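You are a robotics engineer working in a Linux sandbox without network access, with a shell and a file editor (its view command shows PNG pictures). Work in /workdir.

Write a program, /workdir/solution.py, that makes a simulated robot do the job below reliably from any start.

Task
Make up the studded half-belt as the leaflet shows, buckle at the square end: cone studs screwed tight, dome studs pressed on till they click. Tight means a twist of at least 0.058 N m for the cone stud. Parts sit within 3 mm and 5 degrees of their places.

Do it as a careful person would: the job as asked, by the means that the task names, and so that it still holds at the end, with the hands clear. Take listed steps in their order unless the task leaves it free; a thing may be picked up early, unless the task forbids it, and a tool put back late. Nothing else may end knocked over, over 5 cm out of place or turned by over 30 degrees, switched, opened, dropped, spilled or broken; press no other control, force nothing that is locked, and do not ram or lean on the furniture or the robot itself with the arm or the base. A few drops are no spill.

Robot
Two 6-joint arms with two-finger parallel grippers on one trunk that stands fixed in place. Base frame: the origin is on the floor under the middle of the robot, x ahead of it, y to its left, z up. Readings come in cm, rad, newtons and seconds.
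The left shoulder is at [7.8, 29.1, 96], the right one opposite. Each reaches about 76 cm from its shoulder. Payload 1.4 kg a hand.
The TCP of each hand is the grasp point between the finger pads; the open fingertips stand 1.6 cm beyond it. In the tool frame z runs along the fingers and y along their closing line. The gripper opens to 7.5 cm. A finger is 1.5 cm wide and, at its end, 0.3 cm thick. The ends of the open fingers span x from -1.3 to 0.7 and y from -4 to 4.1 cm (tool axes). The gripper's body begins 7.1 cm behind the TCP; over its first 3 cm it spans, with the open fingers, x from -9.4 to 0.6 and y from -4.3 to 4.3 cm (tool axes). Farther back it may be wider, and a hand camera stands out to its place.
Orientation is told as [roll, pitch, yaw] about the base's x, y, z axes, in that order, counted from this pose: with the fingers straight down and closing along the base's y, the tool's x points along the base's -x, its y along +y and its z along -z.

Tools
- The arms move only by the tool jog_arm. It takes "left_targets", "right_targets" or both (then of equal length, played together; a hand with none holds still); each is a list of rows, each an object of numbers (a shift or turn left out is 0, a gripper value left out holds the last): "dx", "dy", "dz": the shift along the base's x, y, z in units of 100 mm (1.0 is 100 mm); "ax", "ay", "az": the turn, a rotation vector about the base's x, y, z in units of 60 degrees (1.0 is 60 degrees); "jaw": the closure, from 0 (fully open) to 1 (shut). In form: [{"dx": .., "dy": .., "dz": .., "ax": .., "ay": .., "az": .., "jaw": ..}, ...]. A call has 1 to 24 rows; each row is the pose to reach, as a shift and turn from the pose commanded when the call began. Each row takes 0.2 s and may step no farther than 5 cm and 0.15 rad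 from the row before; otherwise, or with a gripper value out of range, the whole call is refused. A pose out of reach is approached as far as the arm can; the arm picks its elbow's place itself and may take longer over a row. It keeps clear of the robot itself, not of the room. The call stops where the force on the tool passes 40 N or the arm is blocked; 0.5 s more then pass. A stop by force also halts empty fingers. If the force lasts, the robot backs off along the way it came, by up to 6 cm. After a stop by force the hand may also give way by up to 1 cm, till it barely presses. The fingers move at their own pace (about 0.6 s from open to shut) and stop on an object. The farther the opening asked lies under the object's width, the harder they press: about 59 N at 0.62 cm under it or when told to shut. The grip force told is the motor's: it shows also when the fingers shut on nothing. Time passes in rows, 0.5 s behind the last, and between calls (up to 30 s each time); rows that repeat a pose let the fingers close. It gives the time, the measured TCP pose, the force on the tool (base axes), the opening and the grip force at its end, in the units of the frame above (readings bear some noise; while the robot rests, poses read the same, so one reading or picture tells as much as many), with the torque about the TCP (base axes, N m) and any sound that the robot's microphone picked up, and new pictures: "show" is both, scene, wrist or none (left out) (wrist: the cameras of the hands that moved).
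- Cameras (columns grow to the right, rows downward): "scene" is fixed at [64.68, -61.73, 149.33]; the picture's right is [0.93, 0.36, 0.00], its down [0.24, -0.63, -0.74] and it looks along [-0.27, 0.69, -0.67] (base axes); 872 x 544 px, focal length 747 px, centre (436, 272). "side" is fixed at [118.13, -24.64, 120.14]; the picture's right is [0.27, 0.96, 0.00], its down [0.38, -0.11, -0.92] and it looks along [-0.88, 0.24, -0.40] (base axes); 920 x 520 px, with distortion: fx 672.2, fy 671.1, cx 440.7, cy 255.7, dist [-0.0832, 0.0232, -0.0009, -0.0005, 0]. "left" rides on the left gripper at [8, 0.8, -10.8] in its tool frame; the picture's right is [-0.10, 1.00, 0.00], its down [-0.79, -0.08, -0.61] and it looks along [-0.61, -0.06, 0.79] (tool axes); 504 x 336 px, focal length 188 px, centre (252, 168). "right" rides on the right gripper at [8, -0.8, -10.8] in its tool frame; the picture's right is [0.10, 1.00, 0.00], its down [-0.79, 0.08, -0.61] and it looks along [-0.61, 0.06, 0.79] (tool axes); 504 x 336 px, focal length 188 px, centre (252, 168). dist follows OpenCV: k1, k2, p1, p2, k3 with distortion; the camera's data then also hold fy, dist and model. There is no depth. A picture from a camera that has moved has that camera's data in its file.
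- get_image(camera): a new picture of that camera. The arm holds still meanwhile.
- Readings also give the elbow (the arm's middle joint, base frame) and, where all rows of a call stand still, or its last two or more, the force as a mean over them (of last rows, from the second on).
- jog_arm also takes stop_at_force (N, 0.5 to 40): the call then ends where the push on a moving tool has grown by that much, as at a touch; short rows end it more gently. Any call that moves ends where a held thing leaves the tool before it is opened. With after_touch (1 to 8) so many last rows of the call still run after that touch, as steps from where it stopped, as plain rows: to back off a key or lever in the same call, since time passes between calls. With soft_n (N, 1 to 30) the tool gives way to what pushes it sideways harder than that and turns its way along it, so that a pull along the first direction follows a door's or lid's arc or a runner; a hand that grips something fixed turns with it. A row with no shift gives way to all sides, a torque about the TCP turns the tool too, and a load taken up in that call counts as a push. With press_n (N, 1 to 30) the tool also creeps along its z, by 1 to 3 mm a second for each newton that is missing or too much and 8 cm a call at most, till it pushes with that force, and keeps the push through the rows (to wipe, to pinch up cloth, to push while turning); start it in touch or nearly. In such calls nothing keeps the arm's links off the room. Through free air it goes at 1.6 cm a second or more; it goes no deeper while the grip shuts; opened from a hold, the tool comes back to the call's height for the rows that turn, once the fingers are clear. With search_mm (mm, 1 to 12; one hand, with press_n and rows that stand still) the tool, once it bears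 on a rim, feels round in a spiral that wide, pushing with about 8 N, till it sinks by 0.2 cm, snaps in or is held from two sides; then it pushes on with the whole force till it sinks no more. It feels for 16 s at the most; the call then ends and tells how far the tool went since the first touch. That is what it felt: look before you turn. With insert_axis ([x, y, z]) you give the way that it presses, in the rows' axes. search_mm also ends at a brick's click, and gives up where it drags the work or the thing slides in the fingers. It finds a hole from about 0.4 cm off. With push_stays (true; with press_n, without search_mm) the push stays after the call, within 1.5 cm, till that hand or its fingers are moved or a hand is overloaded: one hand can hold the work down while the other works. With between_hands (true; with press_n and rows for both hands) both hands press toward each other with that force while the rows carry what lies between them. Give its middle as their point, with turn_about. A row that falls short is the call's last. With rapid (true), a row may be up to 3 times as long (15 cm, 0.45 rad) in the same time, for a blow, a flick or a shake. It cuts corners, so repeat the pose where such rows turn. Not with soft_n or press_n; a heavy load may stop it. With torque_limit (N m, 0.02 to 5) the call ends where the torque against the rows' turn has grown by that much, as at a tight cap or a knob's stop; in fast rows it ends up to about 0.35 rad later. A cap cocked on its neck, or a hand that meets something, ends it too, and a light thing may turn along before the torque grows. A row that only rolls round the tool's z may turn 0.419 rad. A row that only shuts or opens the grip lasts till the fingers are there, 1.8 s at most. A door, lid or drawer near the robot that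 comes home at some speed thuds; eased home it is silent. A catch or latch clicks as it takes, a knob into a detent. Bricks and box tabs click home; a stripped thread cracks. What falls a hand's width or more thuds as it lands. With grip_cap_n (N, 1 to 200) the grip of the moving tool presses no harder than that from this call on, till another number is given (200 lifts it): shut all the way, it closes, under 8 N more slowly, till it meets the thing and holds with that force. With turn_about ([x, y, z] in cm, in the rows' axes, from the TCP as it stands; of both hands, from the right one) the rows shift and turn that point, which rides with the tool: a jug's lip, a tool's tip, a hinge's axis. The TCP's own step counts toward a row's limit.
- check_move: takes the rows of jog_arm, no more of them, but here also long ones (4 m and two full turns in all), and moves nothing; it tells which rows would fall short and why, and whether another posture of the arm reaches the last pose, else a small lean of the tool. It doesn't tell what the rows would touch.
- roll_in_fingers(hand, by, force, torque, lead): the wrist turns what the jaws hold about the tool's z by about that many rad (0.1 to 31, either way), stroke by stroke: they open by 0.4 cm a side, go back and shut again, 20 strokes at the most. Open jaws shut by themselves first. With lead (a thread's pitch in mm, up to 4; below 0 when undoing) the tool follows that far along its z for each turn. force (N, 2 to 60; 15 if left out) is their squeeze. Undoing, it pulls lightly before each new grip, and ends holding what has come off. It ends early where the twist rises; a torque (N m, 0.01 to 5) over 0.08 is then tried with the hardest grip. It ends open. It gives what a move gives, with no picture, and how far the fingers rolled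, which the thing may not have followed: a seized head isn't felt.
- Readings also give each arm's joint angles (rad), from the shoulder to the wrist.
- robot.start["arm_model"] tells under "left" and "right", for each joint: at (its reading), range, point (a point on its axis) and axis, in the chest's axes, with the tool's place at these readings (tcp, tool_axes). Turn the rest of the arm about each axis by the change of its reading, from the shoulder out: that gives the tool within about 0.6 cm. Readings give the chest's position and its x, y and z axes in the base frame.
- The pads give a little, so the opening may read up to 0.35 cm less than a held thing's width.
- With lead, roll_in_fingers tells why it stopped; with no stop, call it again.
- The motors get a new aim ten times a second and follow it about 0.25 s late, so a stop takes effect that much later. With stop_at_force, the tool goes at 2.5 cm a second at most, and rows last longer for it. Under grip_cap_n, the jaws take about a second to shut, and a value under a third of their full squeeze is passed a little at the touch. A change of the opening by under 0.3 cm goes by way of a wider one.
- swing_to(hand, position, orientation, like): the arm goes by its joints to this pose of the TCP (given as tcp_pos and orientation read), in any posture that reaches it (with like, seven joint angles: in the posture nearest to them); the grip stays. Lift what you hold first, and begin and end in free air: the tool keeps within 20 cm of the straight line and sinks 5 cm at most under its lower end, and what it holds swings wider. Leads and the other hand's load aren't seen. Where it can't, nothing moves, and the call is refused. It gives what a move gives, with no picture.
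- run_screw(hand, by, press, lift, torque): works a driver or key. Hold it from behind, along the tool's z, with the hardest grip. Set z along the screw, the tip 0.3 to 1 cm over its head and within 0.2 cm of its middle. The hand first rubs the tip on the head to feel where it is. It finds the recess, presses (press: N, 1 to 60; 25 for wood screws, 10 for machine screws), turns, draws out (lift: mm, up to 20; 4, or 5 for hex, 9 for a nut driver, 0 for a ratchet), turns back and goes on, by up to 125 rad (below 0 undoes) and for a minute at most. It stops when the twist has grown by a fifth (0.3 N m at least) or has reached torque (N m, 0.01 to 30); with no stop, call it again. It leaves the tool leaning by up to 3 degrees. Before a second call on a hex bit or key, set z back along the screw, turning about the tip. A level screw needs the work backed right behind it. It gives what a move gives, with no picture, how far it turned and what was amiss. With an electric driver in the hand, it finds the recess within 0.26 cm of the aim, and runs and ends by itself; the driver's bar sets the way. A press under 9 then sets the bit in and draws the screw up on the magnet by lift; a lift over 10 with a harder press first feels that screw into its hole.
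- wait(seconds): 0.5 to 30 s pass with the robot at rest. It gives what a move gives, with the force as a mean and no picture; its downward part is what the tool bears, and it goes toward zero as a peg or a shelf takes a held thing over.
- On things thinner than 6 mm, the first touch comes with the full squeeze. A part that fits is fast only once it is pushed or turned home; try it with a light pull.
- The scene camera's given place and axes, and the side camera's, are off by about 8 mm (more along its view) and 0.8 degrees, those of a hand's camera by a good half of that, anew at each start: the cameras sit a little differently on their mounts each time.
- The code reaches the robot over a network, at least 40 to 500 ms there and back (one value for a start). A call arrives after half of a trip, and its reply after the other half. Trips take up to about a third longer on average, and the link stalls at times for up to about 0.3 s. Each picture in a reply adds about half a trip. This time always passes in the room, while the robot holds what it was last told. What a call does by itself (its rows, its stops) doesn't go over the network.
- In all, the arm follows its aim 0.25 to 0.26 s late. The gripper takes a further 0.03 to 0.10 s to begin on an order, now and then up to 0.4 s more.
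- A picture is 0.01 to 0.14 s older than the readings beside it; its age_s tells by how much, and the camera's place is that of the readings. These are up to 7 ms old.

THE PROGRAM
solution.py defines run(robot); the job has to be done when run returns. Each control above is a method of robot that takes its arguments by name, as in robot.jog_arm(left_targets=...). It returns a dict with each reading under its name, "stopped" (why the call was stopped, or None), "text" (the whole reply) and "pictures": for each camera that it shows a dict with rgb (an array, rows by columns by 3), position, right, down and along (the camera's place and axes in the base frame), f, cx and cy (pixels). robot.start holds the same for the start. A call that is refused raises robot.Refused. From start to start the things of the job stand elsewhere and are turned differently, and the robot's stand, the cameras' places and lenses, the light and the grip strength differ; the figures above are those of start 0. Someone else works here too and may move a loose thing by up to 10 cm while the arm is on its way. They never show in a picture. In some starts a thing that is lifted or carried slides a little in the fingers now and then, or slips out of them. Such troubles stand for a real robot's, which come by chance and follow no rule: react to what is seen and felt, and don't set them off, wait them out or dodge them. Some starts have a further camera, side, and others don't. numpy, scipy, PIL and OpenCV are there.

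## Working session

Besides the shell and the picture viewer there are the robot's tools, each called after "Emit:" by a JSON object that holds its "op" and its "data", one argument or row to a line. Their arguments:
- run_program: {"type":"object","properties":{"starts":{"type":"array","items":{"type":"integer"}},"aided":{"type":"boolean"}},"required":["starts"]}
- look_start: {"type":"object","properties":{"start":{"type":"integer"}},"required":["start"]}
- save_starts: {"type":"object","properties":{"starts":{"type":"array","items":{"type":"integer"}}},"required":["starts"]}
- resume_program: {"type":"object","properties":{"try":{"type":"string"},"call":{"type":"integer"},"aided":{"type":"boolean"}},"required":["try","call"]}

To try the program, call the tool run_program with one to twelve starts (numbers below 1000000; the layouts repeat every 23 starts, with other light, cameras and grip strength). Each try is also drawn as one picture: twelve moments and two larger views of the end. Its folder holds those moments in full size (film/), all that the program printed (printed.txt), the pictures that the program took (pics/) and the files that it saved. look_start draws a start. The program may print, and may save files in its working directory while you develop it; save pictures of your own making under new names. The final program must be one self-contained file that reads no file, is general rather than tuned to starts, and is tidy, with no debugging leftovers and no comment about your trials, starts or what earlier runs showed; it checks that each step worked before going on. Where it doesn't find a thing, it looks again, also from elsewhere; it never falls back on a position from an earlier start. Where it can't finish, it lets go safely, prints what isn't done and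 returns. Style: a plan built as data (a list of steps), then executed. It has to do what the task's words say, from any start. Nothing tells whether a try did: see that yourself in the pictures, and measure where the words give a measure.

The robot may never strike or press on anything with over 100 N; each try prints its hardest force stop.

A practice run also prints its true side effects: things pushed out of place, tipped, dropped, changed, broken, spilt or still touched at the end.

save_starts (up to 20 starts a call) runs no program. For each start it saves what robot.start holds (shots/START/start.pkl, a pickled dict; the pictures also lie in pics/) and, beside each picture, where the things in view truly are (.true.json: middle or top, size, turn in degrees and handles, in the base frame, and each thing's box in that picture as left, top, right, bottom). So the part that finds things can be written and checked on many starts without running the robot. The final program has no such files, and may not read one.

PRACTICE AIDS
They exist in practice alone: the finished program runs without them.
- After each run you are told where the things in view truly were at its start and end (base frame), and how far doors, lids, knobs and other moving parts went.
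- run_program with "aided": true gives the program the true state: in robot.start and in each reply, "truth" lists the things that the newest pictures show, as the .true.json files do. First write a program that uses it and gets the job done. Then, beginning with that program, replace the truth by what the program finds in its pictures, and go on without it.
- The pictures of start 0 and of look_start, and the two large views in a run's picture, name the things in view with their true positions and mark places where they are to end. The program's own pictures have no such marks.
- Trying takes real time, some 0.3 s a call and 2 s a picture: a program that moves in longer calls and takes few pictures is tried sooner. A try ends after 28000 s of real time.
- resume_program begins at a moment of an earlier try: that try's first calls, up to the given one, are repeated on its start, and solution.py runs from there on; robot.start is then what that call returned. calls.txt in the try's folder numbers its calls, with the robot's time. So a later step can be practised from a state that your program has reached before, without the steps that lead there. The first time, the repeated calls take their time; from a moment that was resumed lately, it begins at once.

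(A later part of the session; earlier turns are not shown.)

```bash
cd /workdir/src; cat skills.py
```

```text
from grasp import *

# ---------------------------------------------------------------- handling the parts

LIGHT_GRIP, CARRY_GRIP, FULL_GRIP, HOLD_DOWN = 12, 25, 200, 8  # N
TIGHT_TWIST, PROOF_TWIST, WRIST_FRICTION = 0.11, 0.08, 0.1  # N m; the task asks for 0.058 at least
THREAD_PITCH, THREAD_TURNS = 0.08, 5.9


def close_in(bench, arm, thing, grip, shift=0.0):
    """Brings the open fingers to a grip on a thing, by sight."""
    bench.make_way(arm)
    arm.travel((thing @ grip).shifted(shift + 2.5 * UP), grip.opening, show="wrist")
    bench.expect(arm, thing, 0.3, 2)
    for attempt in range(3):
        arm.settle((thing @ grip).shifted(shift), (0.2, 0.2, 0.1))
        bench.expect(arm, thing, 0.1, 1)
        off = arm.tool.at(FINGERTIP * UP) - (thing @ grip).at(FINGERTIP * UP) - shift
        if norm(off / [0.25, 0.25, 0.13]) < 1 + 0.2 * attempt:
            return
    if norm(off) > 0.35:
        raise Trouble(f"the fingers did not get to the {thing.kind}")


def take_up(bench, thing, carry):
    arm, grip, scoop = carry.arm, carry.grip, isinstance(carry.grip, Scoop)
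    thing.move_to(carry.start)
    close_in(bench, arm, thing, grip, -1.5 * thing.R @ grip.inward if scoop else 0.0)
    if scoop:
        arm.slide((thing @ grip).p - arm.tool.p, 0.4)
        arm.slide(0.7 * ((thing @ grip).p - arm.tool.p))
        arm.set_jaws(0, LIGHT_GRIP)
        arm.along(edge_arc(arm, thing, grip, 0, grip.slope - 0.8 / grip.span))
        thing.move_to(thing @ grip.raised(grip.slope))
    arm.set_jaws(0, CARRY_GRIP)
    if abs(arm.opening - grip.width + 0.1) > 0.35:
        arm.set_jaws(grip.opening)
        raise Trouble(f"the fingers did not close on the {thing.kind}")
    middle = thing.at([grip.point[0], 0, PINCH[thing.kind][1] / 2])
    thing.move_to(thing.shifted(-arm.tool.local(middle)[1] * arm.tool.R[:, 1]))
    arm.hold(thing, carry)
    arm.slide(1.2 * UP, 0.5)


def edge_arc(arm, lying, scoop, first, last):
    """Tool poses that follow a part's near edge while it tilts about its far edge from one angle to another."""
    edge = [(lying @ scoop.raised(angle)).at(-scoop.span / 2 * scoop.inward) for angle in np.linspace(first, last, 7)]
    return [arm.tool.shifted(point - edge[0]) for point in edge[1:]]


def set_down(bench, carry):
    """Lays the held part on a free spot of the bench or on its rest."""
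    arm, grip, scoop = carry.arm, carry.grip, isinstance(carry.grip, Scoop)
    landing = carry.end @ grip.raised(grip.slope) if scoop else carry.end
    arm.travel(arm.placing(landing).shifted(2.5 * UP), show="wrist")
    bench.look(arm)
    goal = arm.placing(landing)
    height = min(arm.lowest(goal), arm.lowest(goal, [arm.held]) - carry.end.p[2])
    arm.approach(goal.shifted((0.7 - height) * UP))
    arm.lower(goal.shifted((0.03 - height) * UP))
    thing = arm.release()
    thing.move_to(carry.end)
    thing.cov = flat(1.0, 6, thing)
    arm.set_jaws(grip.opening)
    if scoop:
        arm.along(edge_arc(arm, thing, grip, grip.slope - 0.8 / grip.span, np.arcsin(REST_TOP / grip.span)))
        arm.slide(-2 * thing.R @ grip.inward, 0.4)
    arm.slide(3 * UP, show="wrist")
    bench.expect(arm, thing)


def line_up(bench, arm, place):
    """Steers the held part to a pose in the backing strap's frame."""
    thing = arm.held
    for attempt in range(10):
        arm.settle(arm.placing(bench.strap @ place), (0.08, 0.08, 0.3))
        bench.expect(arm, bench.strap)
        if norm(misfit(thing, bench.strap @ place) / [0.08, 0.08, 0.35]).max() < 1 + 0.15 * attempt:
            return
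    raise Trouble(f"the {thing.kind} could not be lined up")


def thread_on(bench, arm, seat):
    """Lowers the held part over its posts as far as the fingers let it go."""
    thing = arm.held
    top = max(top for x, top in zip(POSTS, POST_TOPS) if abs(x - seat.p[0]) < OUTER_HOLES.get(thing.kind, 0) + 1)
    above = seat.shifted((top + 0.35 - seat.p[2]) * UP)
    lookouts = [(0, 5, 2.2), (0, 0, 2.2)] if thing.kind == "face strap" else [(0, 0, 0.9)]
    for offset in (0, 0, 0.12, -0.12, 0.25, -0.25):
        for lookout in lookouts:
            arm.travel(arm.placing(bench.strap @ above.shifted(lookout)), show="wrist")
            bench.expect(arm, bench.strap, 0.1, 0.5)
        aside = offset * rot(bearing(bench.strap.local(arm.camera.p) - seat.p) * UP)[:, 0]
        line_up(bench, arm, above.shifted(aside))
        goal = arm.placing(bench.strap @ seat.shifted(aside))
        arm.clicked = False
        ahead = arm.lower(goal.shifted(max(0, seat.p[2] + 0.1 - arm.lowest(goal, arm.fingers)) * UP))
        bench.expect(arm, bench.strap, 0.1, 0.5)
        sunk = top - thing.at(holes(thing.kind))[:, 2].max()
        say('    sunk', sunk, 'ahead', ahead, *misfit(thing, bench.strap @ seat), st(arm))
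        if arm.clicked or sunk > (0.14 if "stud" in thing.kind else 0.22):
            return
        arm.slide((0.6 + ahead) * UP, 0.3)
        if thing.kind == "cone stud" and bench.hooked(arm, seat):
            return arm.lower(goal)
    raise Trouble(f"the {thing.kind} would not go over its posts")


def press_home(arm):
    """Presses the held dome stud down till it clicks."""
    for _ in range(5):
        if arm.clicked:
            return
        arm.press(5)
    if not arm.clicked:
        arm.press(-25)
        arm.slide(2 * UP, 0.5)
        raise Trouble("the dome stud did not click")


def put_on(bench, thing, seat):
    """Fetches a part and puts it on its posts."""
    kind = thing.kind
    for _ in range(3):
        source, target = Site(bench, thing, thing), Site(bench, thing, (bench.strap @ seat).shifted(1.15 * UP))
        carry = plan_carry(bench, source, target, grips(kind))
        limit = carry.cost - 2 if carry else 40
        relay = limit > 4 and plan_relay(bench, thing, source, target, limit)
        if not relay:
            break
        take_up(bench, thing, relay)
        set_down(bench, relay)
    if relay or not carry:
        raise Trouble(f"no hand can take the {kind} to its place")
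    arm, seat = carry.arm, bench.strap.inverse() @ carry.end.shifted(-1.15 * UP)
    take_up(bench, thing, carry)
    thread_on(bench, arm, seat)
    if kind == "dome stud":
        press_home(arm)
    if kind == "cone stud":
        seat = seat.shifted(THREAD_TURNS * THREAD_PITCH * UP)
    arm.ease_off()
    arm.release()
    arm.set_jaws(carry.grip.opening)
    arm.slide(2.5 * UP, show="wrist")
    bench.check_seat(arm, thing, seat)


def is_on(bench, thing, seat):
    """Whether a close look shows that a part has got onto its posts already."""
    bench.examine(thing)
    thread = (THREAD_TURNS * THREAD_PITCH) * (thing.kind == "cone stud")
    if not bench.sits(thing, seat, thread) or thing.kind == "dome stud" and not any(arm.clicked for arm in bench.arms):
        return False
    bench.fix(thing, seat.shifted(np.clip(thing.p[2] - seat.p[2] - 0.15, 0, thread) * UP))
    return True


class Strokes:
    """Turns a cone stud that stands on its post, stroke by stroke. The stud's height keeps count of the turns."""

    def __init__(self, bench, thing, seat):
        self.bench, self.thing, self.seat = bench, thing, seat
        plan = plan_strokes(bench, thing, bench.strap.at(seat.p) + 0.15 * UP)
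        if not plan:
            raise Trouble("no hand can turn the cone stud")
        self.arm, self.grip, self.first, self.last = plan
        say('   strokes', self.arm.name, (self.first - self.last) / DEG, 'pitch', 180 - self.grip.tilt / DEG)
        thing.move_to(Pose(thing.p, rot((self.first + self.last) / 2 * UP)))
        close_in(bench, self.arm, thing, self.grip, (seat.p[2] + 0.3 - thing.p[2]) * UP)
        self.lags = np.tile(self.arm.command - self.arm.joints, (2, 1))

    @property
    def bearing(self):
        middle = (self.first + self.last) / 2
        return middle + (Pose(R=rot(-middle * UP)) @ self.arm.tool @ self.grip.inverse()).yaw

    @property
    def turns_left(self):
        return (self.thing.p[2] - self.seat.p[2]) / THREAD_PITCH

    def arc(self, end, step=15 * DEG, lift=0.3):
        angles = np.linspace(self.bearing, end, int(abs(end - self.bearing) / step) + 2)[1:]
        return [Pose(self.bench.strap.at(self.seat.p) + lift * UP, rot(angle * UP)) @ self.grip for angle in angles]

    def swing_back(self, end, look):
        self.arm.sweep(self.arc(end), self.lags[0], self.grip.opening, rapid=True, grip_cap_n=FULL_GRIP,
                       show="wrist" if look else "none")
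        if look:
            self.bench.expect(self.arm, self.thing, 0.3, 2)

    def count(self, angle):
        self.thing.move_to(self.thing.shifted(-min(angle / (2 * np.pi), self.turns_left) * THREAD_PITCH * UP))

    def run_down(self):
        """Spins the stud down with light, quick strokes, till it is about to seat."""
        for stroke in range(80):
            if self.turns_left < 0.4 + (self.first - self.last) / (2 * np.pi):
                return
            self.swing_back(self.first, look=stroke % 5 == 1)
            say('    back', self.arm.tool.p - self.arc(self.bearing)[0].p, end='')
            lift = (self.arm.tool @ self.grip.inverse()).p[2] - self.seat.p[2]
            self.arm.sweep(self.arc(self.last, lift=lift), self.lags[1], self.grip.width - 0.35, HOLD_DOWN / 2, rapid=True)
            if abs(self.arm.opening - self.grip.width) < 0.25:
                self.count(self.first - self.bearing)
            say(' fwd', self.arm.tool.p - self.arc(self.bearing)[0].p, self.turns_left, self.arm.opening, self.arm.push, self.bench.strap.p[:2], self.bench.strap.yaw / DEG)
        raise Trouble("the fingers do not get hold of the cone stud")

    def twist(self, end, limit):
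        """Turns while pressing down, so that the belt cannot turn along; tells whether the stud resists beyond a limit."""
        self.arm.press(HOLD_DOWN)
        stopped = self.arm.pressing(self.arc(end, 4 * DEG), HOLD_DOWN, torque_limit=limit)
        say('    twist', limit, stopped, (self.bearing - end) / DEG, self.arm.twist, st(self.arm))
        if stopped:
            return True
        twist = self.arm.twist
        self.arm.press(-HOLD_DOWN)
        return twist > limit + WRIST_FRICTION

    def tighten(self):
        """Turns on with the full grip till the stud resists, and makes sure that it resists a second time."""
        middle, half = (self.first + self.last) / 2, min((self.first - self.last) / 2, 45 * DEG)
        for _ in range(int((self.turns_left + 2.5) * np.pi / half)):
            self.swing_back(middle + half, look=True)
            self.arm.settle(self.arc(middle + half, lift=0.15)[-1], (0.2, 0.2, 0.12))
            self.arm.set_jaws(0, FULL_GRIP)
            if abs(self.arm.opening - self.grip.width) > 0.3:
                continue
            if self.twist(middle - half, TIGHT_TWIST) and self.twist(self.bearing - 24 * DEG, PROOF_TWIST):
                return
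            self.count(2 * half)
        raise Trouble("the cone stud does not get tight")


def screw_tight(bench, thing, seat):
    strokes = Strokes(bench, thing, seat)
    strokes.run_down()
    strokes.tighten()
    strokes.arm.set_jaws(strokes.grip.opening)
    strokes.arm.slide(3 * UP, show="wrist")
    bench.check_seat(strokes.arm, thing, seat)
```

```bash
cd /workdir/src; cat cell.py grasp.py
```

```text
from arm import *

# ---------------------------------------------------------------- the bench and what is on it


class Bench:
    """Keeps track of the arms and of all things by the cameras."""

    def __init__(self, robot):
        self.robot, self.arms = robot, [Arm(robot, "left"), Arm(robot, "right")]
        self.mat, self.strap = Thing("mat"), Thing("backing strap")
        self.things, self.scene = [self.mat, self.strap], None
        self.strap.cov = flat(0.3, 1, self.strap)

    def in_sight(self):
        return self.things + [thing for arm in self.arms for thing in [arm.tool] + arm.fingers]

    def standing(self):
        return [thing for thing in self.things if all(thing is not arm.held for arm in self.arms)]

    def picture(self, camera):
        return self.robot.get_image(camera=camera)["pictures"][camera]

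    def bare(self, points):
        """Whether the scene camera shows nothing but the bench's top at some points."""
        seen = sample(self.scene.colour, self.scene.project(points))[:, :2]
        return np.mean(norm(seen - BENCH[:2]) < 0.25) > 0.9 and (np.clip(points, *WORK_AREA) == points).all()

    def make_way(self, working=None):
        for arm in self.arms:
            if arm is not working:
                arm.park()

    def survey(self, astray=()):
        """Looks over the bench with the scene camera; forgets what is no longer where it was and finds what is missing."""
        self.make_way()
        picture = self.picture("scene")
        pose = self.scene or find_mat(picture)
        if pose is None:
            raise Trouble("the mat is not to be seen")
        if self.scene is None:
            base = pose @ camera_pose(picture).inverse()
            for arm in self.arms:
                arm.base = Pose(base.inverse().p, rot(-base.yaw * UP)).inverse()
                arm.take(arm.reply)
        self.scene = view = View(picture, pose, self.things)
        for thing in [thing for thing in self.things if thing not in self.strap.riders]:
            if not any(track(view, thing, flat(*reach, thing)) for reach in ((0.05, 0.3), (0.7, 4), (2.5, 12))):
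                self.forget(thing)
                if thing in self.things and (pose := find_mat(picture)):
                    thing.move_to(view @ pose.inverse())
        find_kit(view, KIT, astray)
        self.things = view.things

    def forget(self, thing):
        if thing in self.things[2:]:
            self.things.remove(thing)
            self.set_riders([rider for rider in self.strap.riders if rider is not thing])

    def set_riders(self, riders):
        """Notes which parts are on the backing strap."""
        self.strap.riders, faced = riders, any(rider.kind == "face strap" for rider in riders)
        for rider in riders:
            rider.covered = faced and rider.p[2] < BACKING_TOP + 0.3

    def calibrate(self, arm):
        """Learns where the arm's camera sits and how far off its readings are, from a few looks at the mat."""
        shots, heading, distance = [], arm.heading(self.mat.p), norm(arm.root[:2])
        short = max(10, distance - 39)
        for height, swing, pitch, roll, opening in ((19, 0, -5, 0, 7.5), (15, 35, -12, 10, 4.5), (15, -35, 0, -10, 2.5)):
            axes = tool_axes(heading + swing * DEG, (pitch + 1.2 * short) * DEG, roll * DEG)
            arm.travel(Pose(rot(heading * UP) @ [-short, 0, height], axes), opening, 13, show="wrist")
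            shots.append(arm.reply)
        hands = [hand_things(Pose(), reply[arm.name + "_grip_width"], arm.mount) for reply in shots]
        views = [View(reply["pictures"][arm.name], arm.mount, hand[2:]) for reply, hand in zip(shots, hands)]
        fingers, arm.mount.riders = [finger for view in views for finger in view.things], views
        mount = Unknown(arm.mount, spread((0.3, 0.3, 0.5), 0.45, arm.mount.R))
        align(views, fingers, mount)
        refine(views, fingers, [mount])
        arm.mount.riders = []
        arm.camera.move_to(arm.tool @ arm.mount)
        for reply in shots:
            arm.take(reply)
            self.look(arm)

    def measure_load(self, arm, view):
        """Measures how the held part sits. It has slid in the fingers only if that fits the picture clearly better."""
        thing, small = arm.held, arm.held.kind in ROUND
        slid = spread((0.2, 0.04, 0.2), (1.5, 2, 1.5), arm.tool.R)
        refine([view], [thing], [Unknown(thing, spread(0.015, 0.3) if small else slid / 2)], FINE_STAGES[2 * small:])
        for wide in (1, 16):
            if (least := max(0.55, thing.match + (0.15 if small else 0.05))) < (0.95 if wide == 1 else 0.78):
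                track(view, thing, wide * slid, least)

    def look(self, arm):
        """Measures the hand, its load and the things around in a picture of the hand's camera."""
        picture = arm.reply.get("pictures", {}).get(arm.name) or self.picture(arm.name)
        view, standing = View(picture, arm.camera, self.in_sight()), self.standing()
        view.hidden[int(view.centre[1] + 0.27 * view.f):] = 1
        arm.camera.riders = [view]
        hand = Unknown(arm.tool, 2 * arm.doubt())
        loose = [Unknown(thing, thing.cov) for thing in standing if thing.cov.any()]
        unsure = [u for u in loose if np.trace(u.cov[:3, :3]) > 0.25 ** 2]
        sure = [thing for thing in standing if all(thing not in u.pose.family() for u in unsure)]
        if arm.held:
            self.measure_load(arm, view)
        locate(view, sure, hand, 10 if np.trace(hand.cov) > 1 else 3)
        for unknown in unsure:
            align([view], unknown.pose.family(), unknown)
        refine([view], standing, [hand] + loose)
        arm.camera.riders = []
        located = matching(standing) > 0.45
        for unknown in loose:
            if located and matching(unknown.pose.family()) > 0.4 and unknown.pose not in self.strap.riders:
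                unknown.pose.cov = unknown.cov + flat(0.02, 0.1, unknown.pose)
            else:
                unknown.step(-unknown.x)
        if not located:
            arm.take(arm.reply)
            raise Trouble("the hand's camera does not show what it should")
        arm.learn(hand.cov)
        return view

    def expect(self, arm, thing, shift=0.0, turn=0.0):
        """Looks for a thing that may have slid by about so many cm and turned by so many degrees."""
        thing = self.strap if thing in self.strap.riders else thing
        thing.cov = thing.cov + flat(shift, turn, thing)
        view = self.look(arm)
        if matching(thing.family()) < 0.42 and sum(member.shown for member in thing.family()) > 8 * len(thing.family()):
            raise Trouble(f"the {thing.kind} is not where it should be", thing)
        return view

    def hooked(self, arm, seat):
        """Whether the backing strap has come up with the held part."""
        lying, cov = self.strap.shifted(), self.strap.cov
        self.strap.cov = spread((0.2, 0.2, 0.3), (3, 2, 1))
        try:
            self.look(arm)
            return self.strap.at(seat.p)[2] > seat.p[2] + 0.2
        finally:
            self.strap.move_to(lying)
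            self.strap.cov = cov

    def hover(self, point, distance, swing=0):
        """Has the hand that can do so most easily point at a place from a distance; gives its arm."""
        options = []
        for arm, pitch in itertools.product(self.arms, range(-20, 51, 10)):
            axes = tool_axes(arm.heading(point) + swing * DEG, pitch * DEG)
            pose = Pose(point - distance * axes[:, 2], axes)
            pose = pose.shifted(max(0, 5 - arm.lowest(pose)) * UP)
            options.append((arm.strain(pose) + (pitch / 20) ** 2, arm, pose))
        cost, arm, pose = min(options, key=lambda option: option[0])
        if cost == np.inf:
            raise Trouble("no hand gets near enough to look")
        self.make_way(arm)
        arm.travel(pose, FULL_OPENING, show="wrist")
        return arm

    def choose(self, kind, seat):
        """The unused part of a kind that is nearest to a seat. If none is known, the hands' cameras search the bench."""
        spots, goal = list(itertools.product((0, -18, 16), (-12, 8), [0])), self.strap.at(seat.p)
        while True:
            for thing in sorted(self.things, key=lambda thing: norm(thing.p - goal)):
                if thing.kind == kind and (thing not in self.strap.riders or norm(thing.p - goal) < 1.5):
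                    return thing
            if not spots:
                raise Trouble(f"no {kind} is to be found")
            with contextlib.suppress(Trouble):
                view = self.look(self.hover(np.array(spots.pop(0)), 13))
                known = len(view.things)
                find_kit(view, [kind], [kind])
                self.things += view.things[known:]

    def examine(self, thing):
        """Measures from two sides how a part lies."""
        self.set_riders([rider for rider in self.strap.riders if rider is not thing])
        self.strap.cov = flat(0.2, 1, self.strap)
        thing.cov = spread(0.3, 0) if thing.kind in ROUND else spread(0.4, (6, 6, 3))
        for swing in (-25, 25):
            self.expect(self.hover(thing.p, 6, swing), thing, 0.1, 1)
        level = support(thing, self.things)
        if thing.tilt < 3 * DEG and abs(thing.p[2] - level) < 0.2:
            thing.move_to(Pose([*thing.p[:2], level], rot(thing.yaw * UP)))
            thing.cov = flat(0.1, 1, thing)

    def sits(self, thing, seat, high=0.0):
        """Whether a part is in its seat, or straight over it by no more than a height."""
        off = misfit(thing, self.strap @ seat)
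        if thing.kind not in WIRES and norm(off).max() > OUTER_HOLES.get(thing.kind, 0):
            off = misfit(thing, self.strap @ seat.turned(np.pi * UP, seat.p))
        off[:, 2] -= np.clip(off[:, 2], 0, high)
        return norm(off).max() < 0.3 and thing.tilt < 4 * DEG

    def fix(self, thing, seat):
        """Notes that a part now rides on the backing strap."""
        thing.move_to(self.strap @ seat)
        thing.cov = flat(0.03, 0.3, thing)
        self.set_riders([rider for rider in self.strap.riders if rider is not thing] + [thing])

    def check_seat(self, arm, thing, seat):
        """Makes sure that a part lies where it belongs on the backing strap."""
        self.fix(thing, seat)
        view = self.expect(arm, self.strap, 0.2, 1)
        found = track(view, thing, spread((0.04, 0.04, 0.25), 0 if thing.kind in ROUND else (2, 2, 0.5)))
        say('    seat', thing.kind, found, thing.match, thing.p - self.strap.at(seat.p), thing.tilt / DEG, 'strap', self.strap.p, self.strap.yaw / DEG, truth(self, thing))
        if not found or not self.sits(thing, seat):
            self.examine(thing)
        if not self.sits(thing, seat):
            raise Trouble(f"the {thing.kind} does not sit in its place")
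        self.fix(thing, seat)
from cell import *

# ---------------------------------------------------------------- choosing a hand and a grip

# Of each part: its width, the height of its sides, how far down them the fingertips may reach, and where along it
PINCH = {"buckle tab": (3.62, 0.6, (0.8, 0.53), (-1.2, -2.8, 0.6, 2.4)), "ring tab": (3.62, 0.6, (0.8, 0.53), (-0.7, -2.4, 1.0, 2.7)),
         "filler strip": (3.68, 0.6, (0.8, 0.53), (0.0, -0.8, -2.4, 2.4, -4.1)), "face strap": (4.0, 0.35, (0.65, 0.3), (0.0, -1.5, 3.0)),
         "rosette washer": (2.55, 0.29, (0.55, 0.25), (0.0,)), "cone stud": (1.37, 0.75, (0.6,), (0.0,)),
         "dome stud": (1.53, 0.63, (0.48,), (0.0,))}
PAD_OUTLINE = trace([(0.7, 0, -1.3), (0.66, 0, FINGERTIP), (-0.49, 0, FINGERTIP), (-2.8, 0, -1.3)], 0.02)[0]
Carry = namedtuple("Carry", "cost arm grip start end")


class Grip(Pose):
    """The tool's pose in the frame of a part that lies between its fingertips, depth cm from their leading corner."""

    def __init__(self, point, width, depth, pitch, roll=0, yaw=0, cost=0.0):
        pad = PAD_OUTLINE @ tool_axes(0, pitch * DEG).T
        tip = pad[pad[:, 2] < pad[:, 2].min() + depth]
        pinch = np.array([(tip[:, 0].min() + tip[:, 0].max()) / 2, 0, tip[:, 2].max()]) @ tool_axes(0, pitch * DEG)
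        axes = tool_axes(yaw * DEG, pitch * DEG, roll * DEG)
        super().__init__(point - axes @ pinch, axes)
        self.point, self.width, self.opening = np.array(point, float), width, width + 1.2
        self.cost = cost + ((pitch - 10) / 25) ** 2 + max(0, pitch - 46) / 2


class Scoop(Grip):
    """The farthest reaching way to take the filler: the hand lies on its side, one finger under the part's edge."""

    def __init__(self, pitch, roll, yaw, along):
        self.inward = rot(yaw * DEG * UP)[:, 1] * np.sign(roll)
        self.span, self.slope = np.ptp(SHAPES["filler strip"].solids[0].corners @ self.inward), (90 - abs(roll)) * DEG
        middle = 1.1 * (np.sin(self.slope) * self.inward + np.cos(self.slope) * UP)
        point = middle - self.span / 2 * self.inward + along * np.cross(UP, self.inward)
        super().__init__(point, 0.6, 1.2, pitch, roll, yaw, 20 * self.slope ** 2 + 0.2 * self.span)
        self.opening = 2.2

    def raised(self, angle):
        """The part's pose when its near edge is raised by an angle."""
        return Pose().turned(angle * np.cross(UP, self.inward), self.span / 2 * self.inward)


@functools.cache
def grips(kind, scoops=False):
    """The ways to hold a part, the best first."""
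    width, height, depths, places = PINCH[kind]
    slants = [(0, depth, 8 * (depths[0] - depth)) for depth in depths]
    if kind not in ROUND:
        slants += [(roll, max(depths[0], 0.33 + width / 2 * abs(roll) * DEG), 1 + (roll / 8) ** 2)
                   for roll in (-18, -14, -11, -6, 6, 11, 14, 18)]
    ways = itertools.product(slants, range(-30, 51, 4), (0, 180) if kind in WIRES else (0,), places)
    found = [Grip([along, 0, height], width, depth, pitch, roll, yaw, cost + abs(along - places[0]))
             for (roll, depth, cost), pitch, yaw, along in ways]
    if scoops and kind == "filler strip":
        found += [Scoop(*way) for way in itertools.product(range(-20, 41, 10), (-60, -54, 54, 60), (0, 90), (-0.4, 0, 0.4))]
    return sorted(found, key=lambda grip: grip.cost)


class Site:
    """A place where a part is taken or left."""

    def __init__(self, bench, thing, pose):
        count = 24 if thing.kind in ROUND else 1 if thing.kind in WIRES else 2
        self.poses = [pose @ Pose(R=rot(2 * np.pi * i / count * UP)) for i in range(count)]
        self.near = [other for other in bench.things if other is not thing and other.distance(pose.p) < 20]
        self.skin, self.known = np.vstack([other.at(other.shape.skin()) for other in self.near + [bench.mat]]), {}

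    def gap(self, parts):
        corners = np.vstack([part.corners for part in parts])
        skin = self.skin[((self.skin > corners.min(0) - 1.2) & (self.skin < corners.max(0) + 1.2)).all(1)]
        return min([part.distance(skin).min() for part in parts if len(skin)] + [corners[:, 2].min()]
                   + [thing.distance(corners).min() for thing in self.near])

    def crowding(self, arm, pose, grip):
        """What it costs that the hand comes close to the bench or to things."""
        hand, camera, *fingers = hand_things(pose, grip.width, arm.mount) + hand_things(pose, grip.opening, arm.mount)[2:]
        if (body := self.gap([hand, camera])) < 0.3 or self.gap(fingers) < 0.01:
            return np.inf
        beside = self.gap([Thing(finger.kind, finger.shifted(0.4 * UP)) for finger in fingers])
        return 8 * max(0, 1 - body / 1.2) ** 2 + 8 * max(0, 1 - beside / 0.45) ** 2

    def stance(self, arm, grip):
        """The cost and the one among the part's alike poses at which an arm best holds it here with a grip."""
        if (arm, grip) not in self.known:
            lift = (REST_TOP - self.poses[0].p[2]) * UP * isinstance(grip, Scoop)
            tools, best = [pose.shifted(lift) @ grip for pose in self.poses], (np.inf, None)
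            for cost, i in sorted((arm.strain(tool), i) for i, tool in enumerate(tools)):
                if cost < best[0] and (cost := cost + self.crowding(arm, tools[i], grip)) < best[0]:
                    best = (cost, self.poses[i])
            self.known[arm, grip] = best
        return self.known[arm, grip]


def plan_carry(bench, source, target, ways, limit=np.inf):
    """The easiest way to take a part from one site to another, if there is one that costs under a limit."""
    best = None
    for grip, arm in itertools.product(ways, bench.arms):
        if grip.cost < limit and (cost := grip.cost + source.stance(arm, grip)[0]) < limit:
            if (cost := cost + target.stance(arm, grip)[0]) < limit:
                limit, best = cost, Carry(cost, arm, grip, source.stance(arm, grip)[1], target.stance(arm, grip)[1])
    return best


def free_spots(bench, thing, near, yaws):
    """Poses at which a part would lie on the bare bench with room around it, the nearest to a point first."""
    low, high = (pick(thing.local(thing.corners), 0) for pick in (np.min, np.max))
    outline = np.stack(np.meshgrid(*(np.linspace(low[i] - 1.0, high[i] + 1.0, int(high[i] - low[i]) + 4) for i in (0, 1)), [0.2]), -1).reshape(-1, 3)
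    grid = np.array(list(itertools.product(range(-30, 31, 2), range(-26, 21, 2), [0])))
    grid = grid[bench.arms[0].base.local(grid)[:, 0] > 30]
    for point, yaw in itertools.product(grid[np.argsort(norm(grid - near))], yaws):
        spot = Pose(point, rot(yaw * UP))
        if bench.bare(spot.at(outline)) and all(other.distance(spot.at(outline)).min() > 0.2
                                                for other in bench.things if other is not thing):
            yield spot


def plan_relay(bench, thing, source, target, limit):
    """A way to take a part to a free spot from which it is easily taken on, if both cost under a limit."""
    best, between = None, np.mean([arm.root for arm in bench.arms], 0) * 0.2
    for spot in itertools.islice(free_spots(bench, thing, between, np.arange(8) * np.pi / 4), 0, 60, 3):
        site = Site(bench, thing, spot)
        first = plan_carry(bench, source, site, grips(thing.kind, True), limit)
        onward = first and plan_carry(bench, target, site, grips(thing.kind), limit - first.cost)
        if onward:
            limit, best = first.cost + onward.cost, first
    return best


def plan_strokes(bench, thing, centre):
    """The arm, the grip and the first and last bearing for the longest easy clockwise stroke about an upright stud."""
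    site, worth, best = Site(bench, thing, Pose(centre)), -np.inf, None
    for arm, pitch in itertools.product(bench.arms, range(14, 51, 4)):
        yaws = arm.heading(centre) + np.arange(80, -81, -5) * DEG
        grip = Grip([0, 0, 0.7], PINCH[thing.kind][0], 0.55, pitch)
        tools = [Pose(centre, rot(yaw * UP)) @ grip for yaw in yaws]
        easy = [arm.strain(tool) < 4 and site.crowding(arm, tool, grip) < 2 for tool in tools]
        for fine, run in itertools.groupby(zip(easy, yaws), lambda pair: pair[0]):
            run = [yaw for _, yaw in run]
            if fine and len(run) > 4 and len(run) - 2 * grip.cost > worth:
                worth, best = len(run) - 2 * grip.cost, (arm, grip, run[0], run[-1])
    return best
```

```bash
cd /workdir/src; cat arm.py geom.py
```

```text
from survey import *

# ---------------------------------------------------------------- an arm

FULL_OPENING, FINGERTIP = 7.5, 1.65
LINK_MASSES = np.array([1.5, 1.0, 0.47, 0.4, 0.6])
JOINT_STRIDES = np.array([0.14, 0.07, 0.11, 0.12, 0.25, 0.3])  # rad per row; in faster rows the tool dips
JOINT_STIFFNESS = np.repeat([40000.0, 5000.0], 3)  # N cm / rad
# Spreads of what is learned about an arm: joint offsets, sag per N m, the root's pose and a local remainder
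ERROR_SPREADS = np.repeat([0.04, 0.04, 0.003, 0.02, 2.5, 0.03, 0.12, 0.005], 3)


class Trouble(Exception):
    """A step did not work, and maybe track of a thing was lost."""

    def __init__(self, what, lost=None):
        super().__init__(what)
        self.lost = lost


def hand_things(pose, opening, mount):
    fingers = [Thing(kind, pose @ Pose([0, side * opening / 2, 0])) for kind, side in (("first finger", -1), ("second finger", 1))]
    return [Thing("hand", pose), Thing("camera", pose @ mount)] + fingers


def parking_posture(side, eye):
    """The posture, swung outward no farther than needed, in which an arm hides next to nothing of the bench from an eye."""
    rays = np.array(list(itertools.product(range(28, 73, 4), range(-26, 23, 4), [75]))) - eye
    postures = [np.array([-swing, 0, 1.8, 1.35, np.pi / 2, 0]) for swing in (0.45, 1.0, 1.6, 2.4)]
    limbs = [trace(forward_kinematics(side, q)[1][1:5], 3, closed=False)[0] for q in postures]
    limbs = [np.vstack([points, points[-1] - 8 * UP, points[-1] - 16 * UP]) - eye for points in limbs]
    hidden = [np.mean(norm(np.cross(rays[:, None], points)).min(1) < 7 * norm(rays)) for points in limbs]
    return postures[np.argmin(hidden + 0.02 * np.arange(4))]


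class Arm:
    """One arm. Its poses are true poses in the work frame; its readings' errors are learned from pictures."""

    def __init__(self, robot, name):
        self.robot, self.name, self.side = robot, name, 1 if name == "left" else -1
        self.base, self.held, self.lead, self.last_seen = Pose(), None, np.zeros(6), np.zeros(6)
        self.errors, self.errors_cov, self.clicked = np.zeros(24), np.diag(ERROR_SPREADS ** 2), False
        self.mount = self.read_pose(robot.start).inverse() @ camera_pose(robot.start["pictures"][name])
        self.tool, self.camera, *self.fingers = hand_things(Pose(), FULL_OPENING, self.mount)
        self.tool.riders = [self.camera] + self.fingers
        self.take(robot.start)
        self.command = self.joints
        self.home = parking_posture(self.side, robot.start["pictures"]["scene"]["position"])
        self.reserve, self.awkward = 0.36, []  # cm of reach left unused; postures in which there was trouble

    def read_pose(self, reply):
        return Pose(reply[self.name + "_tcp_pos"], Rotation.from_euler("xyz", reply[self.name + "_orientation"]).as_matrix() @ DOWN)

    def take(self, reply):
        self.reply, self.opening = reply, reply[self.name + "_grip_width"]
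        self.push, self.twist = reply[self.name + "_wrist_force"][2], reply[self.name + "_torque"][2]
        self.joints = inverse_kinematics(self.side, self.read_pose(reply))[0]
        self.tool.move_to(self.model(self.joints)[0])
        for finger, side in zip(self.fingers, (-1, 1)):
            finger.move_to(self.tool @ Pose([0, side * self.opening / 2, 0]))

    def error_terms(self, q):
        """How each joint's error depends on the learned values, the true base, and the local remainder's weight."""
        pose, points, axes = forward_kinematics(self.side, q)
        centres = np.vstack([(points[1:4] + points[2:5]) / 2, points[5] + np.outer([3.5, 8.0], pose.R[:, 2])])
        moments = np.cross(centres - points[:, None], -0.0981 * UP) * LINK_MASSES[:, None]
        load = np.triu(np.einsum("jlk,jk->jl", moments, axes), -1).sum(1)
        base = self.base.turned(self.errors[15:18], self.base.at(arm_root(self.side))).shifted(self.errors[12:15])
        return np.hstack([np.eye(6), np.diag(load)]), base, np.exp(-norm(q - self.last_seen))

    def model(self, q):
        """The true tool pose at some joint readings, and its derivative by the learned values."""
        terms, base, nearness = self.error_terms(q)
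        pose, points, axes = forward_kinematics(self.side, q + terms @ self.errors[:12])
        pose, points, axes = base @ pose, base.at(points), axes @ base.R.T
        by_joints = np.hstack([np.cross(axes, pose.p - points), axes]).T
        by_base = np.eye(6)
        by_base[:3, 3:] = np.cross(np.eye(3), pose.p - points[0]).T
        pose = pose.turned(nearness * self.errors[21:], pose.p).shifted(nearness * self.errors[18:21])
        return pose, np.hstack([by_joints @ terms, by_base, nearness * np.eye(6)])

    def solve(self, pose):
        """The joint readings that bring the tool to a true pose, and how many cm inside its reach that is."""
        q = inverse_kinematics(self.side, self.base.inverse() @ pose)[0]
        for _ in range(2):
            terms, base, nearness = self.error_terms(q)
            aim = pose.turned(-nearness * self.errors[21:], pose.p).shifted(-nearness * self.errors[18:21])
            q, slack = inverse_kinematics(self.side, base.inverse() @ aim, self.reserve)
            q = q - terms @ self.errors[:12]
        room = np.minimum(q - JOINT_RANGE[:, 0], JOINT_RANGE[:, 1] - q).min()
        return q, min(slack - self.reserve, 6.4 * max(q[2] - FOREARM_BEND, 0) ** 2 - self.reserve, 10 * room - 0.4)

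    def doubt(self):
        """Moves the local remainder to the present posture; gives the covariance of the tool's pose there."""
        fade = np.r_[np.ones(18), np.full(6, self.error_terms(self.joints)[2])]
        self.errors, self.last_seen = self.errors * fade, self.joints
        fade[18:] *= 0.9
        self.errors_cov = self.errors_cov * np.outer(fade, fade) + np.diag((1 - fade ** 2) * ERROR_SPREADS ** 2)
        J = self.model(self.joints)[1]
        return J @ self.errors_cov @ J.T + spread(0.12, 0.4)

    def learn(self, cov):
        """Takes in that the tool has been seen at its present pose, with this covariance."""
        before = self.errors
        for _ in range(3):
            pose, J = self.model(self.joints)
            gain = self.errors_cov @ J.T @ np.linalg.inv(J @ self.errors_cov @ J.T + 3 * cov + spread(0.02, 0.08))
            self.errors = before + gain @ (self.tool - pose + J @ (self.errors - before))
        self.errors_cov = self.errors_cov - gain @ J @ self.errors_cov
        self.errors[18:] += self.tool - self.model(self.joints)[0]

    def jog(self, path, opening=None, **options):
        """Commands the joints along a path; tells whether a torque limit stopped it."""
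        steps, pace = [self.command], 2.3 if options.get("rapid") else 1
        for q in np.clip(path, *JOINT_RANGE.T):
            marks = [forward_kinematics(self.side, mark)[0] for mark in np.linspace(steps[-1], q, 5)]
            strides = norm(np.reshape([b - a for a, b in zip(marks, marks[1:])], (4, 2, 3)))
            rows = max((4 * strides / [3.8, 0.125]).max() / pace, (np.abs(q - steps[-1]) / JOINT_STRIDES).max())
            steps += list(np.linspace(steps[-1], q, int(rows) + 2)[1:])
        show = options.pop("show", "none")
        for first in range(0, len(steps) - 1, 24):
            part = np.array(steps[first:first + 25])
            start, *poses = (forward_kinematics(self.side, q)[0] for q in part)
            rows = [dict(zip(("dx", "dy", "dz", "ax", "ay", "az"),
                             np.r_[(pose.p - start.p) / 10, rotvec(pose.R @ start.R.T) / (60 * DEG)].tolist())) for pose in poses]
            if opening is not None:
                rows[0]["jaw"] = float(np.clip(1 - opening / FULL_OPENING, 0, 1))
            reply = self.robot.jog_arm(**{self.name + "_targets": rows}, **options,
                                       show=show if first + 25 >= len(steps) else "none")
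            self.take(reply)
            short = "out of reach" in reply["text"]
            self.command = self.joints if reply["stopped"] or short else part[-1]
            self.clicked |= bool(re.search("heard:.*(snap|click)", reply["text"]))
            if self.held and (self.opening < 0.15 or "left the tool" in reply["text"]):
                raise Trouble(f"the {self.held.kind} slipped out of the fingers", self.release())
            if short:
                raise Trouble(f"the {self.name} arm fell short of a pose")
            if reply["stopped"] and "torque" not in reply["stopped"]:
                if self.joints[2] < 0.68:  # near full stretch, the joints' friction alone reads as a great force
                    self.reserve += max(self.solve(self.tool)[1], 0) + 0.25
                    self.jog([self.solve(self.tool)[0]])
                raise Trouble(reply["stopped"])
            if reply["stopped"]:
                return True
        return False

    def hold(self, thing, carry):
        self.held, self.carry = thing, carry
        self.tool.riders.append(thing)

    def release(self):
        thing, self.held = self.held, None
        self.tool.riders.remove(thing)
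        return thing

    def placing(self, pose):
        """The tool pose that gives the held part a pose."""
        return pose @ self.held.inverse() @ self.tool

    def lowest(self, pose, parts=()):
        """How high the lowest point of some parts, or of the whole hand and its load, would be at a tool pose."""
        return min((pose @ self.tool.inverse()).at(thing.corners)[:, 2].min() for thing in parts or self.tool.family())

    def along(self, poses, opening=None, **options):
        """Moves through poses that are meant relative to where the tool now is."""
        lag = self.command - self.solve(self.tool)[0]
        return self.jog([self.solve(pose)[0] + lag for pose in poses], opening, **options)

    def slide(self, shift, step=1.0, opening=None, **options):
        count = int(norm(shift) / step) + 1
        return self.along([self.tool.shifted(shift * (i + 1) / count) for i in range(count)], opening, **options)

    def set_jaws(self, opening, force=200, **options):
        return self.jog([self.command], opening, grip_cap_n=force, **options)

    def pressing(self, poses, force, **options):
        """Moves through poses while the fingertips press straight down with about a force, which they must already do."""
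        path = [self.solve(pose)[0] for pose in [self.tool] + poses]
        path = [q + force * self.give(q) for q in path]
        return self.jog(path[1:] + (self.command - path[0]), **options)

    def give(self, q):
        """How far the command must lead each joint for the fingertips to press straight down with 1 N."""
        pose, points, axes = forward_kinematics(self.side, q)
        return np.cross(pose.at(FINGERTIP * UP) - points, axes)[:, 2] / JOINT_STIFFNESS

    def press(self, force):
        """Changes the downward push by about so many newtons."""
        self.jog([self.command + share * force * self.give(self.joints) for share in (0.5, 1)])

    def sweep(self, poses, lag, opening, force=0.0, **options):
        """Sets the jaws and moves through poses, pressing down with a force. lag keeps the command's lead for the next such move."""
        now = self.command - self.solve(self.tool)[0]
        shares = np.sqrt(np.linspace(0, 1, len(poses) + 1)[1:])
        path = [self.solve(pose)[0] + now + share * (lag - now) for pose, share in zip(poses, shares)]
        self.jog([self.command] + [q + force * self.give(q) for q in path], opening, **options)
        if norm(self.tool.p - poses[-1].p) > 1.2:
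            raise Trouble("something holds the hand off its way")
        miss = self.solve(poses[-1])[0] - self.joints
        lag += 0.6 * miss

    def approach(self, goal, before=(), opening=None, **options):
        """Comes down to a pose slowly and always in the same way, so that friction and backlash repeat themselves."""
        path = [self.solve(goal.shifted(height * UP))[0] + self.lead - [aside, 0, 0, 0, 0, 0]
                for height, aside in zip(np.linspace(1, 0, 6), (0.009, 0.005, 0.002, 0, 0, 0))]
        self.jog([*before, *path], opening, **options)
        change = self.command - self.joints - self.lead
        self.lead = self.lead + change * (0.6 if norm(self.tool.p - goal.p) < 0.15 else 1)

    def settle(self, goal, within):
        """Repeats the approach till the readings have the fingertips at a pose."""
        for attempt in range(4):
            self.approach(goal)
            if norm((goal.at(FINGERTIP * UP) - self.tool.at(FINGERTIP * UP)) / within) < 1 + 0.2 * attempt:
                break

    def lower(self, goal, step=0.3, press=0.55):
        """Goes on down to a pose in short steps; gives up where the command is press cm ahead of the tool."""
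        aim = height = self.tool.p[2] - goal.p[2]
        while height > 0.08 and height - aim < press:
            aims = aim - np.clip(height, 0.15, step) * np.array([0.5, 1])
            self.jog([self.solve(goal.shifted(a * UP))[0] + self.lead for a in aims])
            aim, height = aims[-1], self.tool.p[2] - goal.p[2]
        return height - aim

    def ease_off(self):
        """Rises till the hand hardly presses any more."""
        for _ in range(4):
            if self.push > 2.5:
                self.slide(self.push / 20 * UP)

    def travel(self, goal, opening=None, clear=4.8, **options):
        """Goes to a pose, keeping the hand and its load so high above the bench on the way."""
        ends = [self.solve(pose)[0] for pose in (self.tool, goal)]
        poses = [self.model(q)[0] for q in np.linspace(*ends, int(np.abs(ends[1] - ends[0]).max() / 0.12) + 2)]
        lifts = [max(0, clear - self.lowest(pose)) for pose in poses]
        lifts[-1] = max(lifts[-1], 1.5)
        path = [self.solve(pose.shifted(lift * UP))[0] for pose, lift in zip(poses, lifts)]
        self.command, self.lead = self.command - self.lead, np.zeros(6)
        self.approach(goal, path[:1] + path, opening, **options)

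    def park(self):
        """Draws the arm back to its own side, out of the other's way and the scene camera's."""
        start, home = (forward_kinematics(self.side, q)[0] for q in (self.command, self.home))
        if norm(start.p - home.p) > 3:
            lifted = start.shifted(np.clip(home.p[2] - 12 - start.p[2], 0, 6) * UP)
            self.jog([inverse_kinematics(self.side, lifted, 1.5)[0], self.home])

    def strain(self, pose):
        """What it costs to work at a pose; endless where the arm cannot."""
        q, spare = self.solve(pose)
        if spare < 0.04 or (spare := min(spare, trunk_gap(self.side, q))) < 0.04:
            return np.inf
        shunned = sum(3 * np.exp(-(norm(q - other) / 0.4) ** 2) for other in self.awkward)
        return 2 * max(0, 2.15 - spare) ** 2 + 0.2 * q[5] ** 2 + 0.2 * (q[4] - np.pi / 2) ** 2 + shunned

    @property
    def root(self):
        return self.base.at(arm_root(self.side))

    def heading(self, point):
        return bearing(point - self.root)
import contextlib
import functools
import itertools
import re
from collections import namedtuple

import cv2
import numpy as np
from scipy.spatial import ConvexHull
from scipy.spatial.transform import Rotation

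# ---------------------------------------------------------------- poses

DEG = np.pi / 180
UP = np.array([0.0, 0.0, 1.0])
DOWN = np.diag([-1.0, 1.0, -1.0])


def rot(vector):
    return Rotation.from_rotvec(np.asarray(vector, float)).as_matrix()


def rotvec(R):
    return Rotation.from_matrix(R).as_rotvec()


def norm(v):
    return np.linalg.norm(v, axis=-1)


def bearing(v):
    return np.arctan2(v[1], v[0])


def tool_axes(yaw, pitch=0.0, roll=0.0):
    """Axes of a hand whose wrist leans toward its camera by pitch and whose closing line slopes by roll."""
    return Rotation.from_euler("ZXY", [yaw, roll, -pitch]).as_matrix() @ DOWN


class Pose:
    """A place and axes, with the poses that ride along when it moves."""

    def __init__(self, p=(0, 0, 0), R=np.eye(3)):
        self.p, self.R, self.riders = np.array(p, float), np.array(R, float), []

    def __matmul__(self, other):
        return Pose(self.at(other.p), self.R @ other.R)

    def __sub__(self, other):
        return np.r_[self.p - other.p, rotvec(self.R @ other.R.T)]

    def inverse(self):
        return Pose(-self.p @ self.R, self.R.T)

    def at(self, local):
        return np.asarray(local, float) @ self.R.T + self.p

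    def local(self, point):
        return (np.asarray(point, float) - self.p) @ self.R

    def shifted(self, shift=0.0):
        return Pose(self.p + shift, self.R)

    def turned(self, vector, about):
        return Pose(about + rot(vector) @ (self.p - about), rot(vector) @ self.R)

    @property
    def yaw(self):
        return bearing(self.R[:, 0])

    @property
    def tilt(self):
        return np.arccos(np.clip(self.R[2, 2], -1, 1))

    def family(self):
        return [self] + [member for rider in self.riders for member in rider.family()]

    def move_to(self, pose):
        change = pose @ self.inverse()
        change.R = rot(rotvec(change.R))
        for member in self.family():
            member.p, member.R = change.at(member.p), change.R @ member.R


# ---------------------------------------------------------------- arm geometry

UPPER_ARM, FOREARM, FOREARM_BEND = 26.4, np.hypot(24.5, 6.0), np.arctan2(6.0, 24.5)
SHOULDER_OFFSET, WRIST_LINK, WRIST_TO_TCP = 2.0, 7.4, np.array([4.4, 0.0, 16.63])
TRUNK_EDGE = np.array([16.0, 84.5])  # x and z
JOINT_RANGE = np.array([[-2.56, 2.99], [-1.51, 2.03], [0.42, 3.03], [-1.51, 1.51], [0.06, 3.08], [-2.03, 2.03]])


def arm_root(side):
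    return np.array([6.0, 30.0 * side, 96.0])


def inverse_kinematics(side, pose, reserve=0.0):
    """Joint angles for a tool pose in the base frame, or for one short of it that leaves a reserve of reach; the reach to spare."""
    wrist = pose.p - pose.R @ WRIST_TO_TCP - arm_root(side)
    azimuth = bearing(wrist)
    lean, sway, twist = Rotation.from_matrix(rot(-azimuth * UP) @ pose.R @ DOWN).as_euler("YXZ") * [-1, 1, 1]
    out = norm(wrist[:2]) - SHOULDER_OFFSET - WRIST_LINK * np.sin(lean)
    high = wrist[2] + WRIST_LINK * np.cos(lean)
    spare = UPPER_ARM + FOREARM - np.hypot(out, high)
    span = UPPER_ARM + FOREARM - max(spare, reserve)
    out = np.sign(out) * np.sqrt(max(span ** 2 - high ** 2, 0))
    bend = np.arccos(np.clip((span ** 2 - UPPER_ARM ** 2 - FOREARM ** 2) / (2 * UPPER_ARM * FOREARM), -1, 1))
    shoulder = np.arctan2(out, high) - np.arctan2(FOREARM * np.sin(bend), UPPER_ARM + FOREARM * np.cos(bend))
    elbow = bend + FOREARM_BEND
    q = [-azimuth * side, shoulder, elbow, np.pi - lean - shoulder - elbow, np.pi / 2 + sway * side, twist * side]
    return np.array(q), spare


def forward_kinematics(side, q):
    """Tool pose in the base frame, and a point on each joint's axis with its direction."""
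    plane = rot(-q[0] * side * UP)
    slope = q[1] + q[2] - FOREARM_BEND
    link = plane @ rot([0, q[1] + q[2] + q[3] - np.pi, 0])
    flange = link @ rot([(q[4] - np.pi / 2) * side, 0, 0])
    points = np.cumsum([arm_root(side), plane[:, 0] * SHOULDER_OFFSET,
                        plane @ [np.sin(q[1]), 0, np.cos(q[1])] * UPPER_ARM,
                        plane @ [np.sin(slope), 0, np.cos(slope)] * FOREARM,
                        -link[:, 2] * WRIST_LINK, np.zeros(3)], 0)
    axes = np.array([-side * UP, plane[:, 1], plane[:, 1], plane[:, 1], link[:, 0] * side, flange[:, 2] * side])
    R = flange @ rot(q[5] * side * UP) @ DOWN
    return Pose(points[5] + R @ WRIST_TO_TCP, R), points, axes


def trunk_gap(side, q):
    """How much room the forearm and the hand have to the front edge of the plate that the arms stand on."""
    pose, points, _ = forward_kinematics(side, q)
    marks = np.vstack([np.linspace(*points[2:4], 5), points[4], pose.at([(8.5, 0, -11), (-9.4, 5, -8), (-9.4, -5, -8)])])
    return (norm(np.maximum(marks[:, ::2] - TRUNK_EDGE, 0)) - np.repeat([8.5, 2.6], [6, 3])).min()
```

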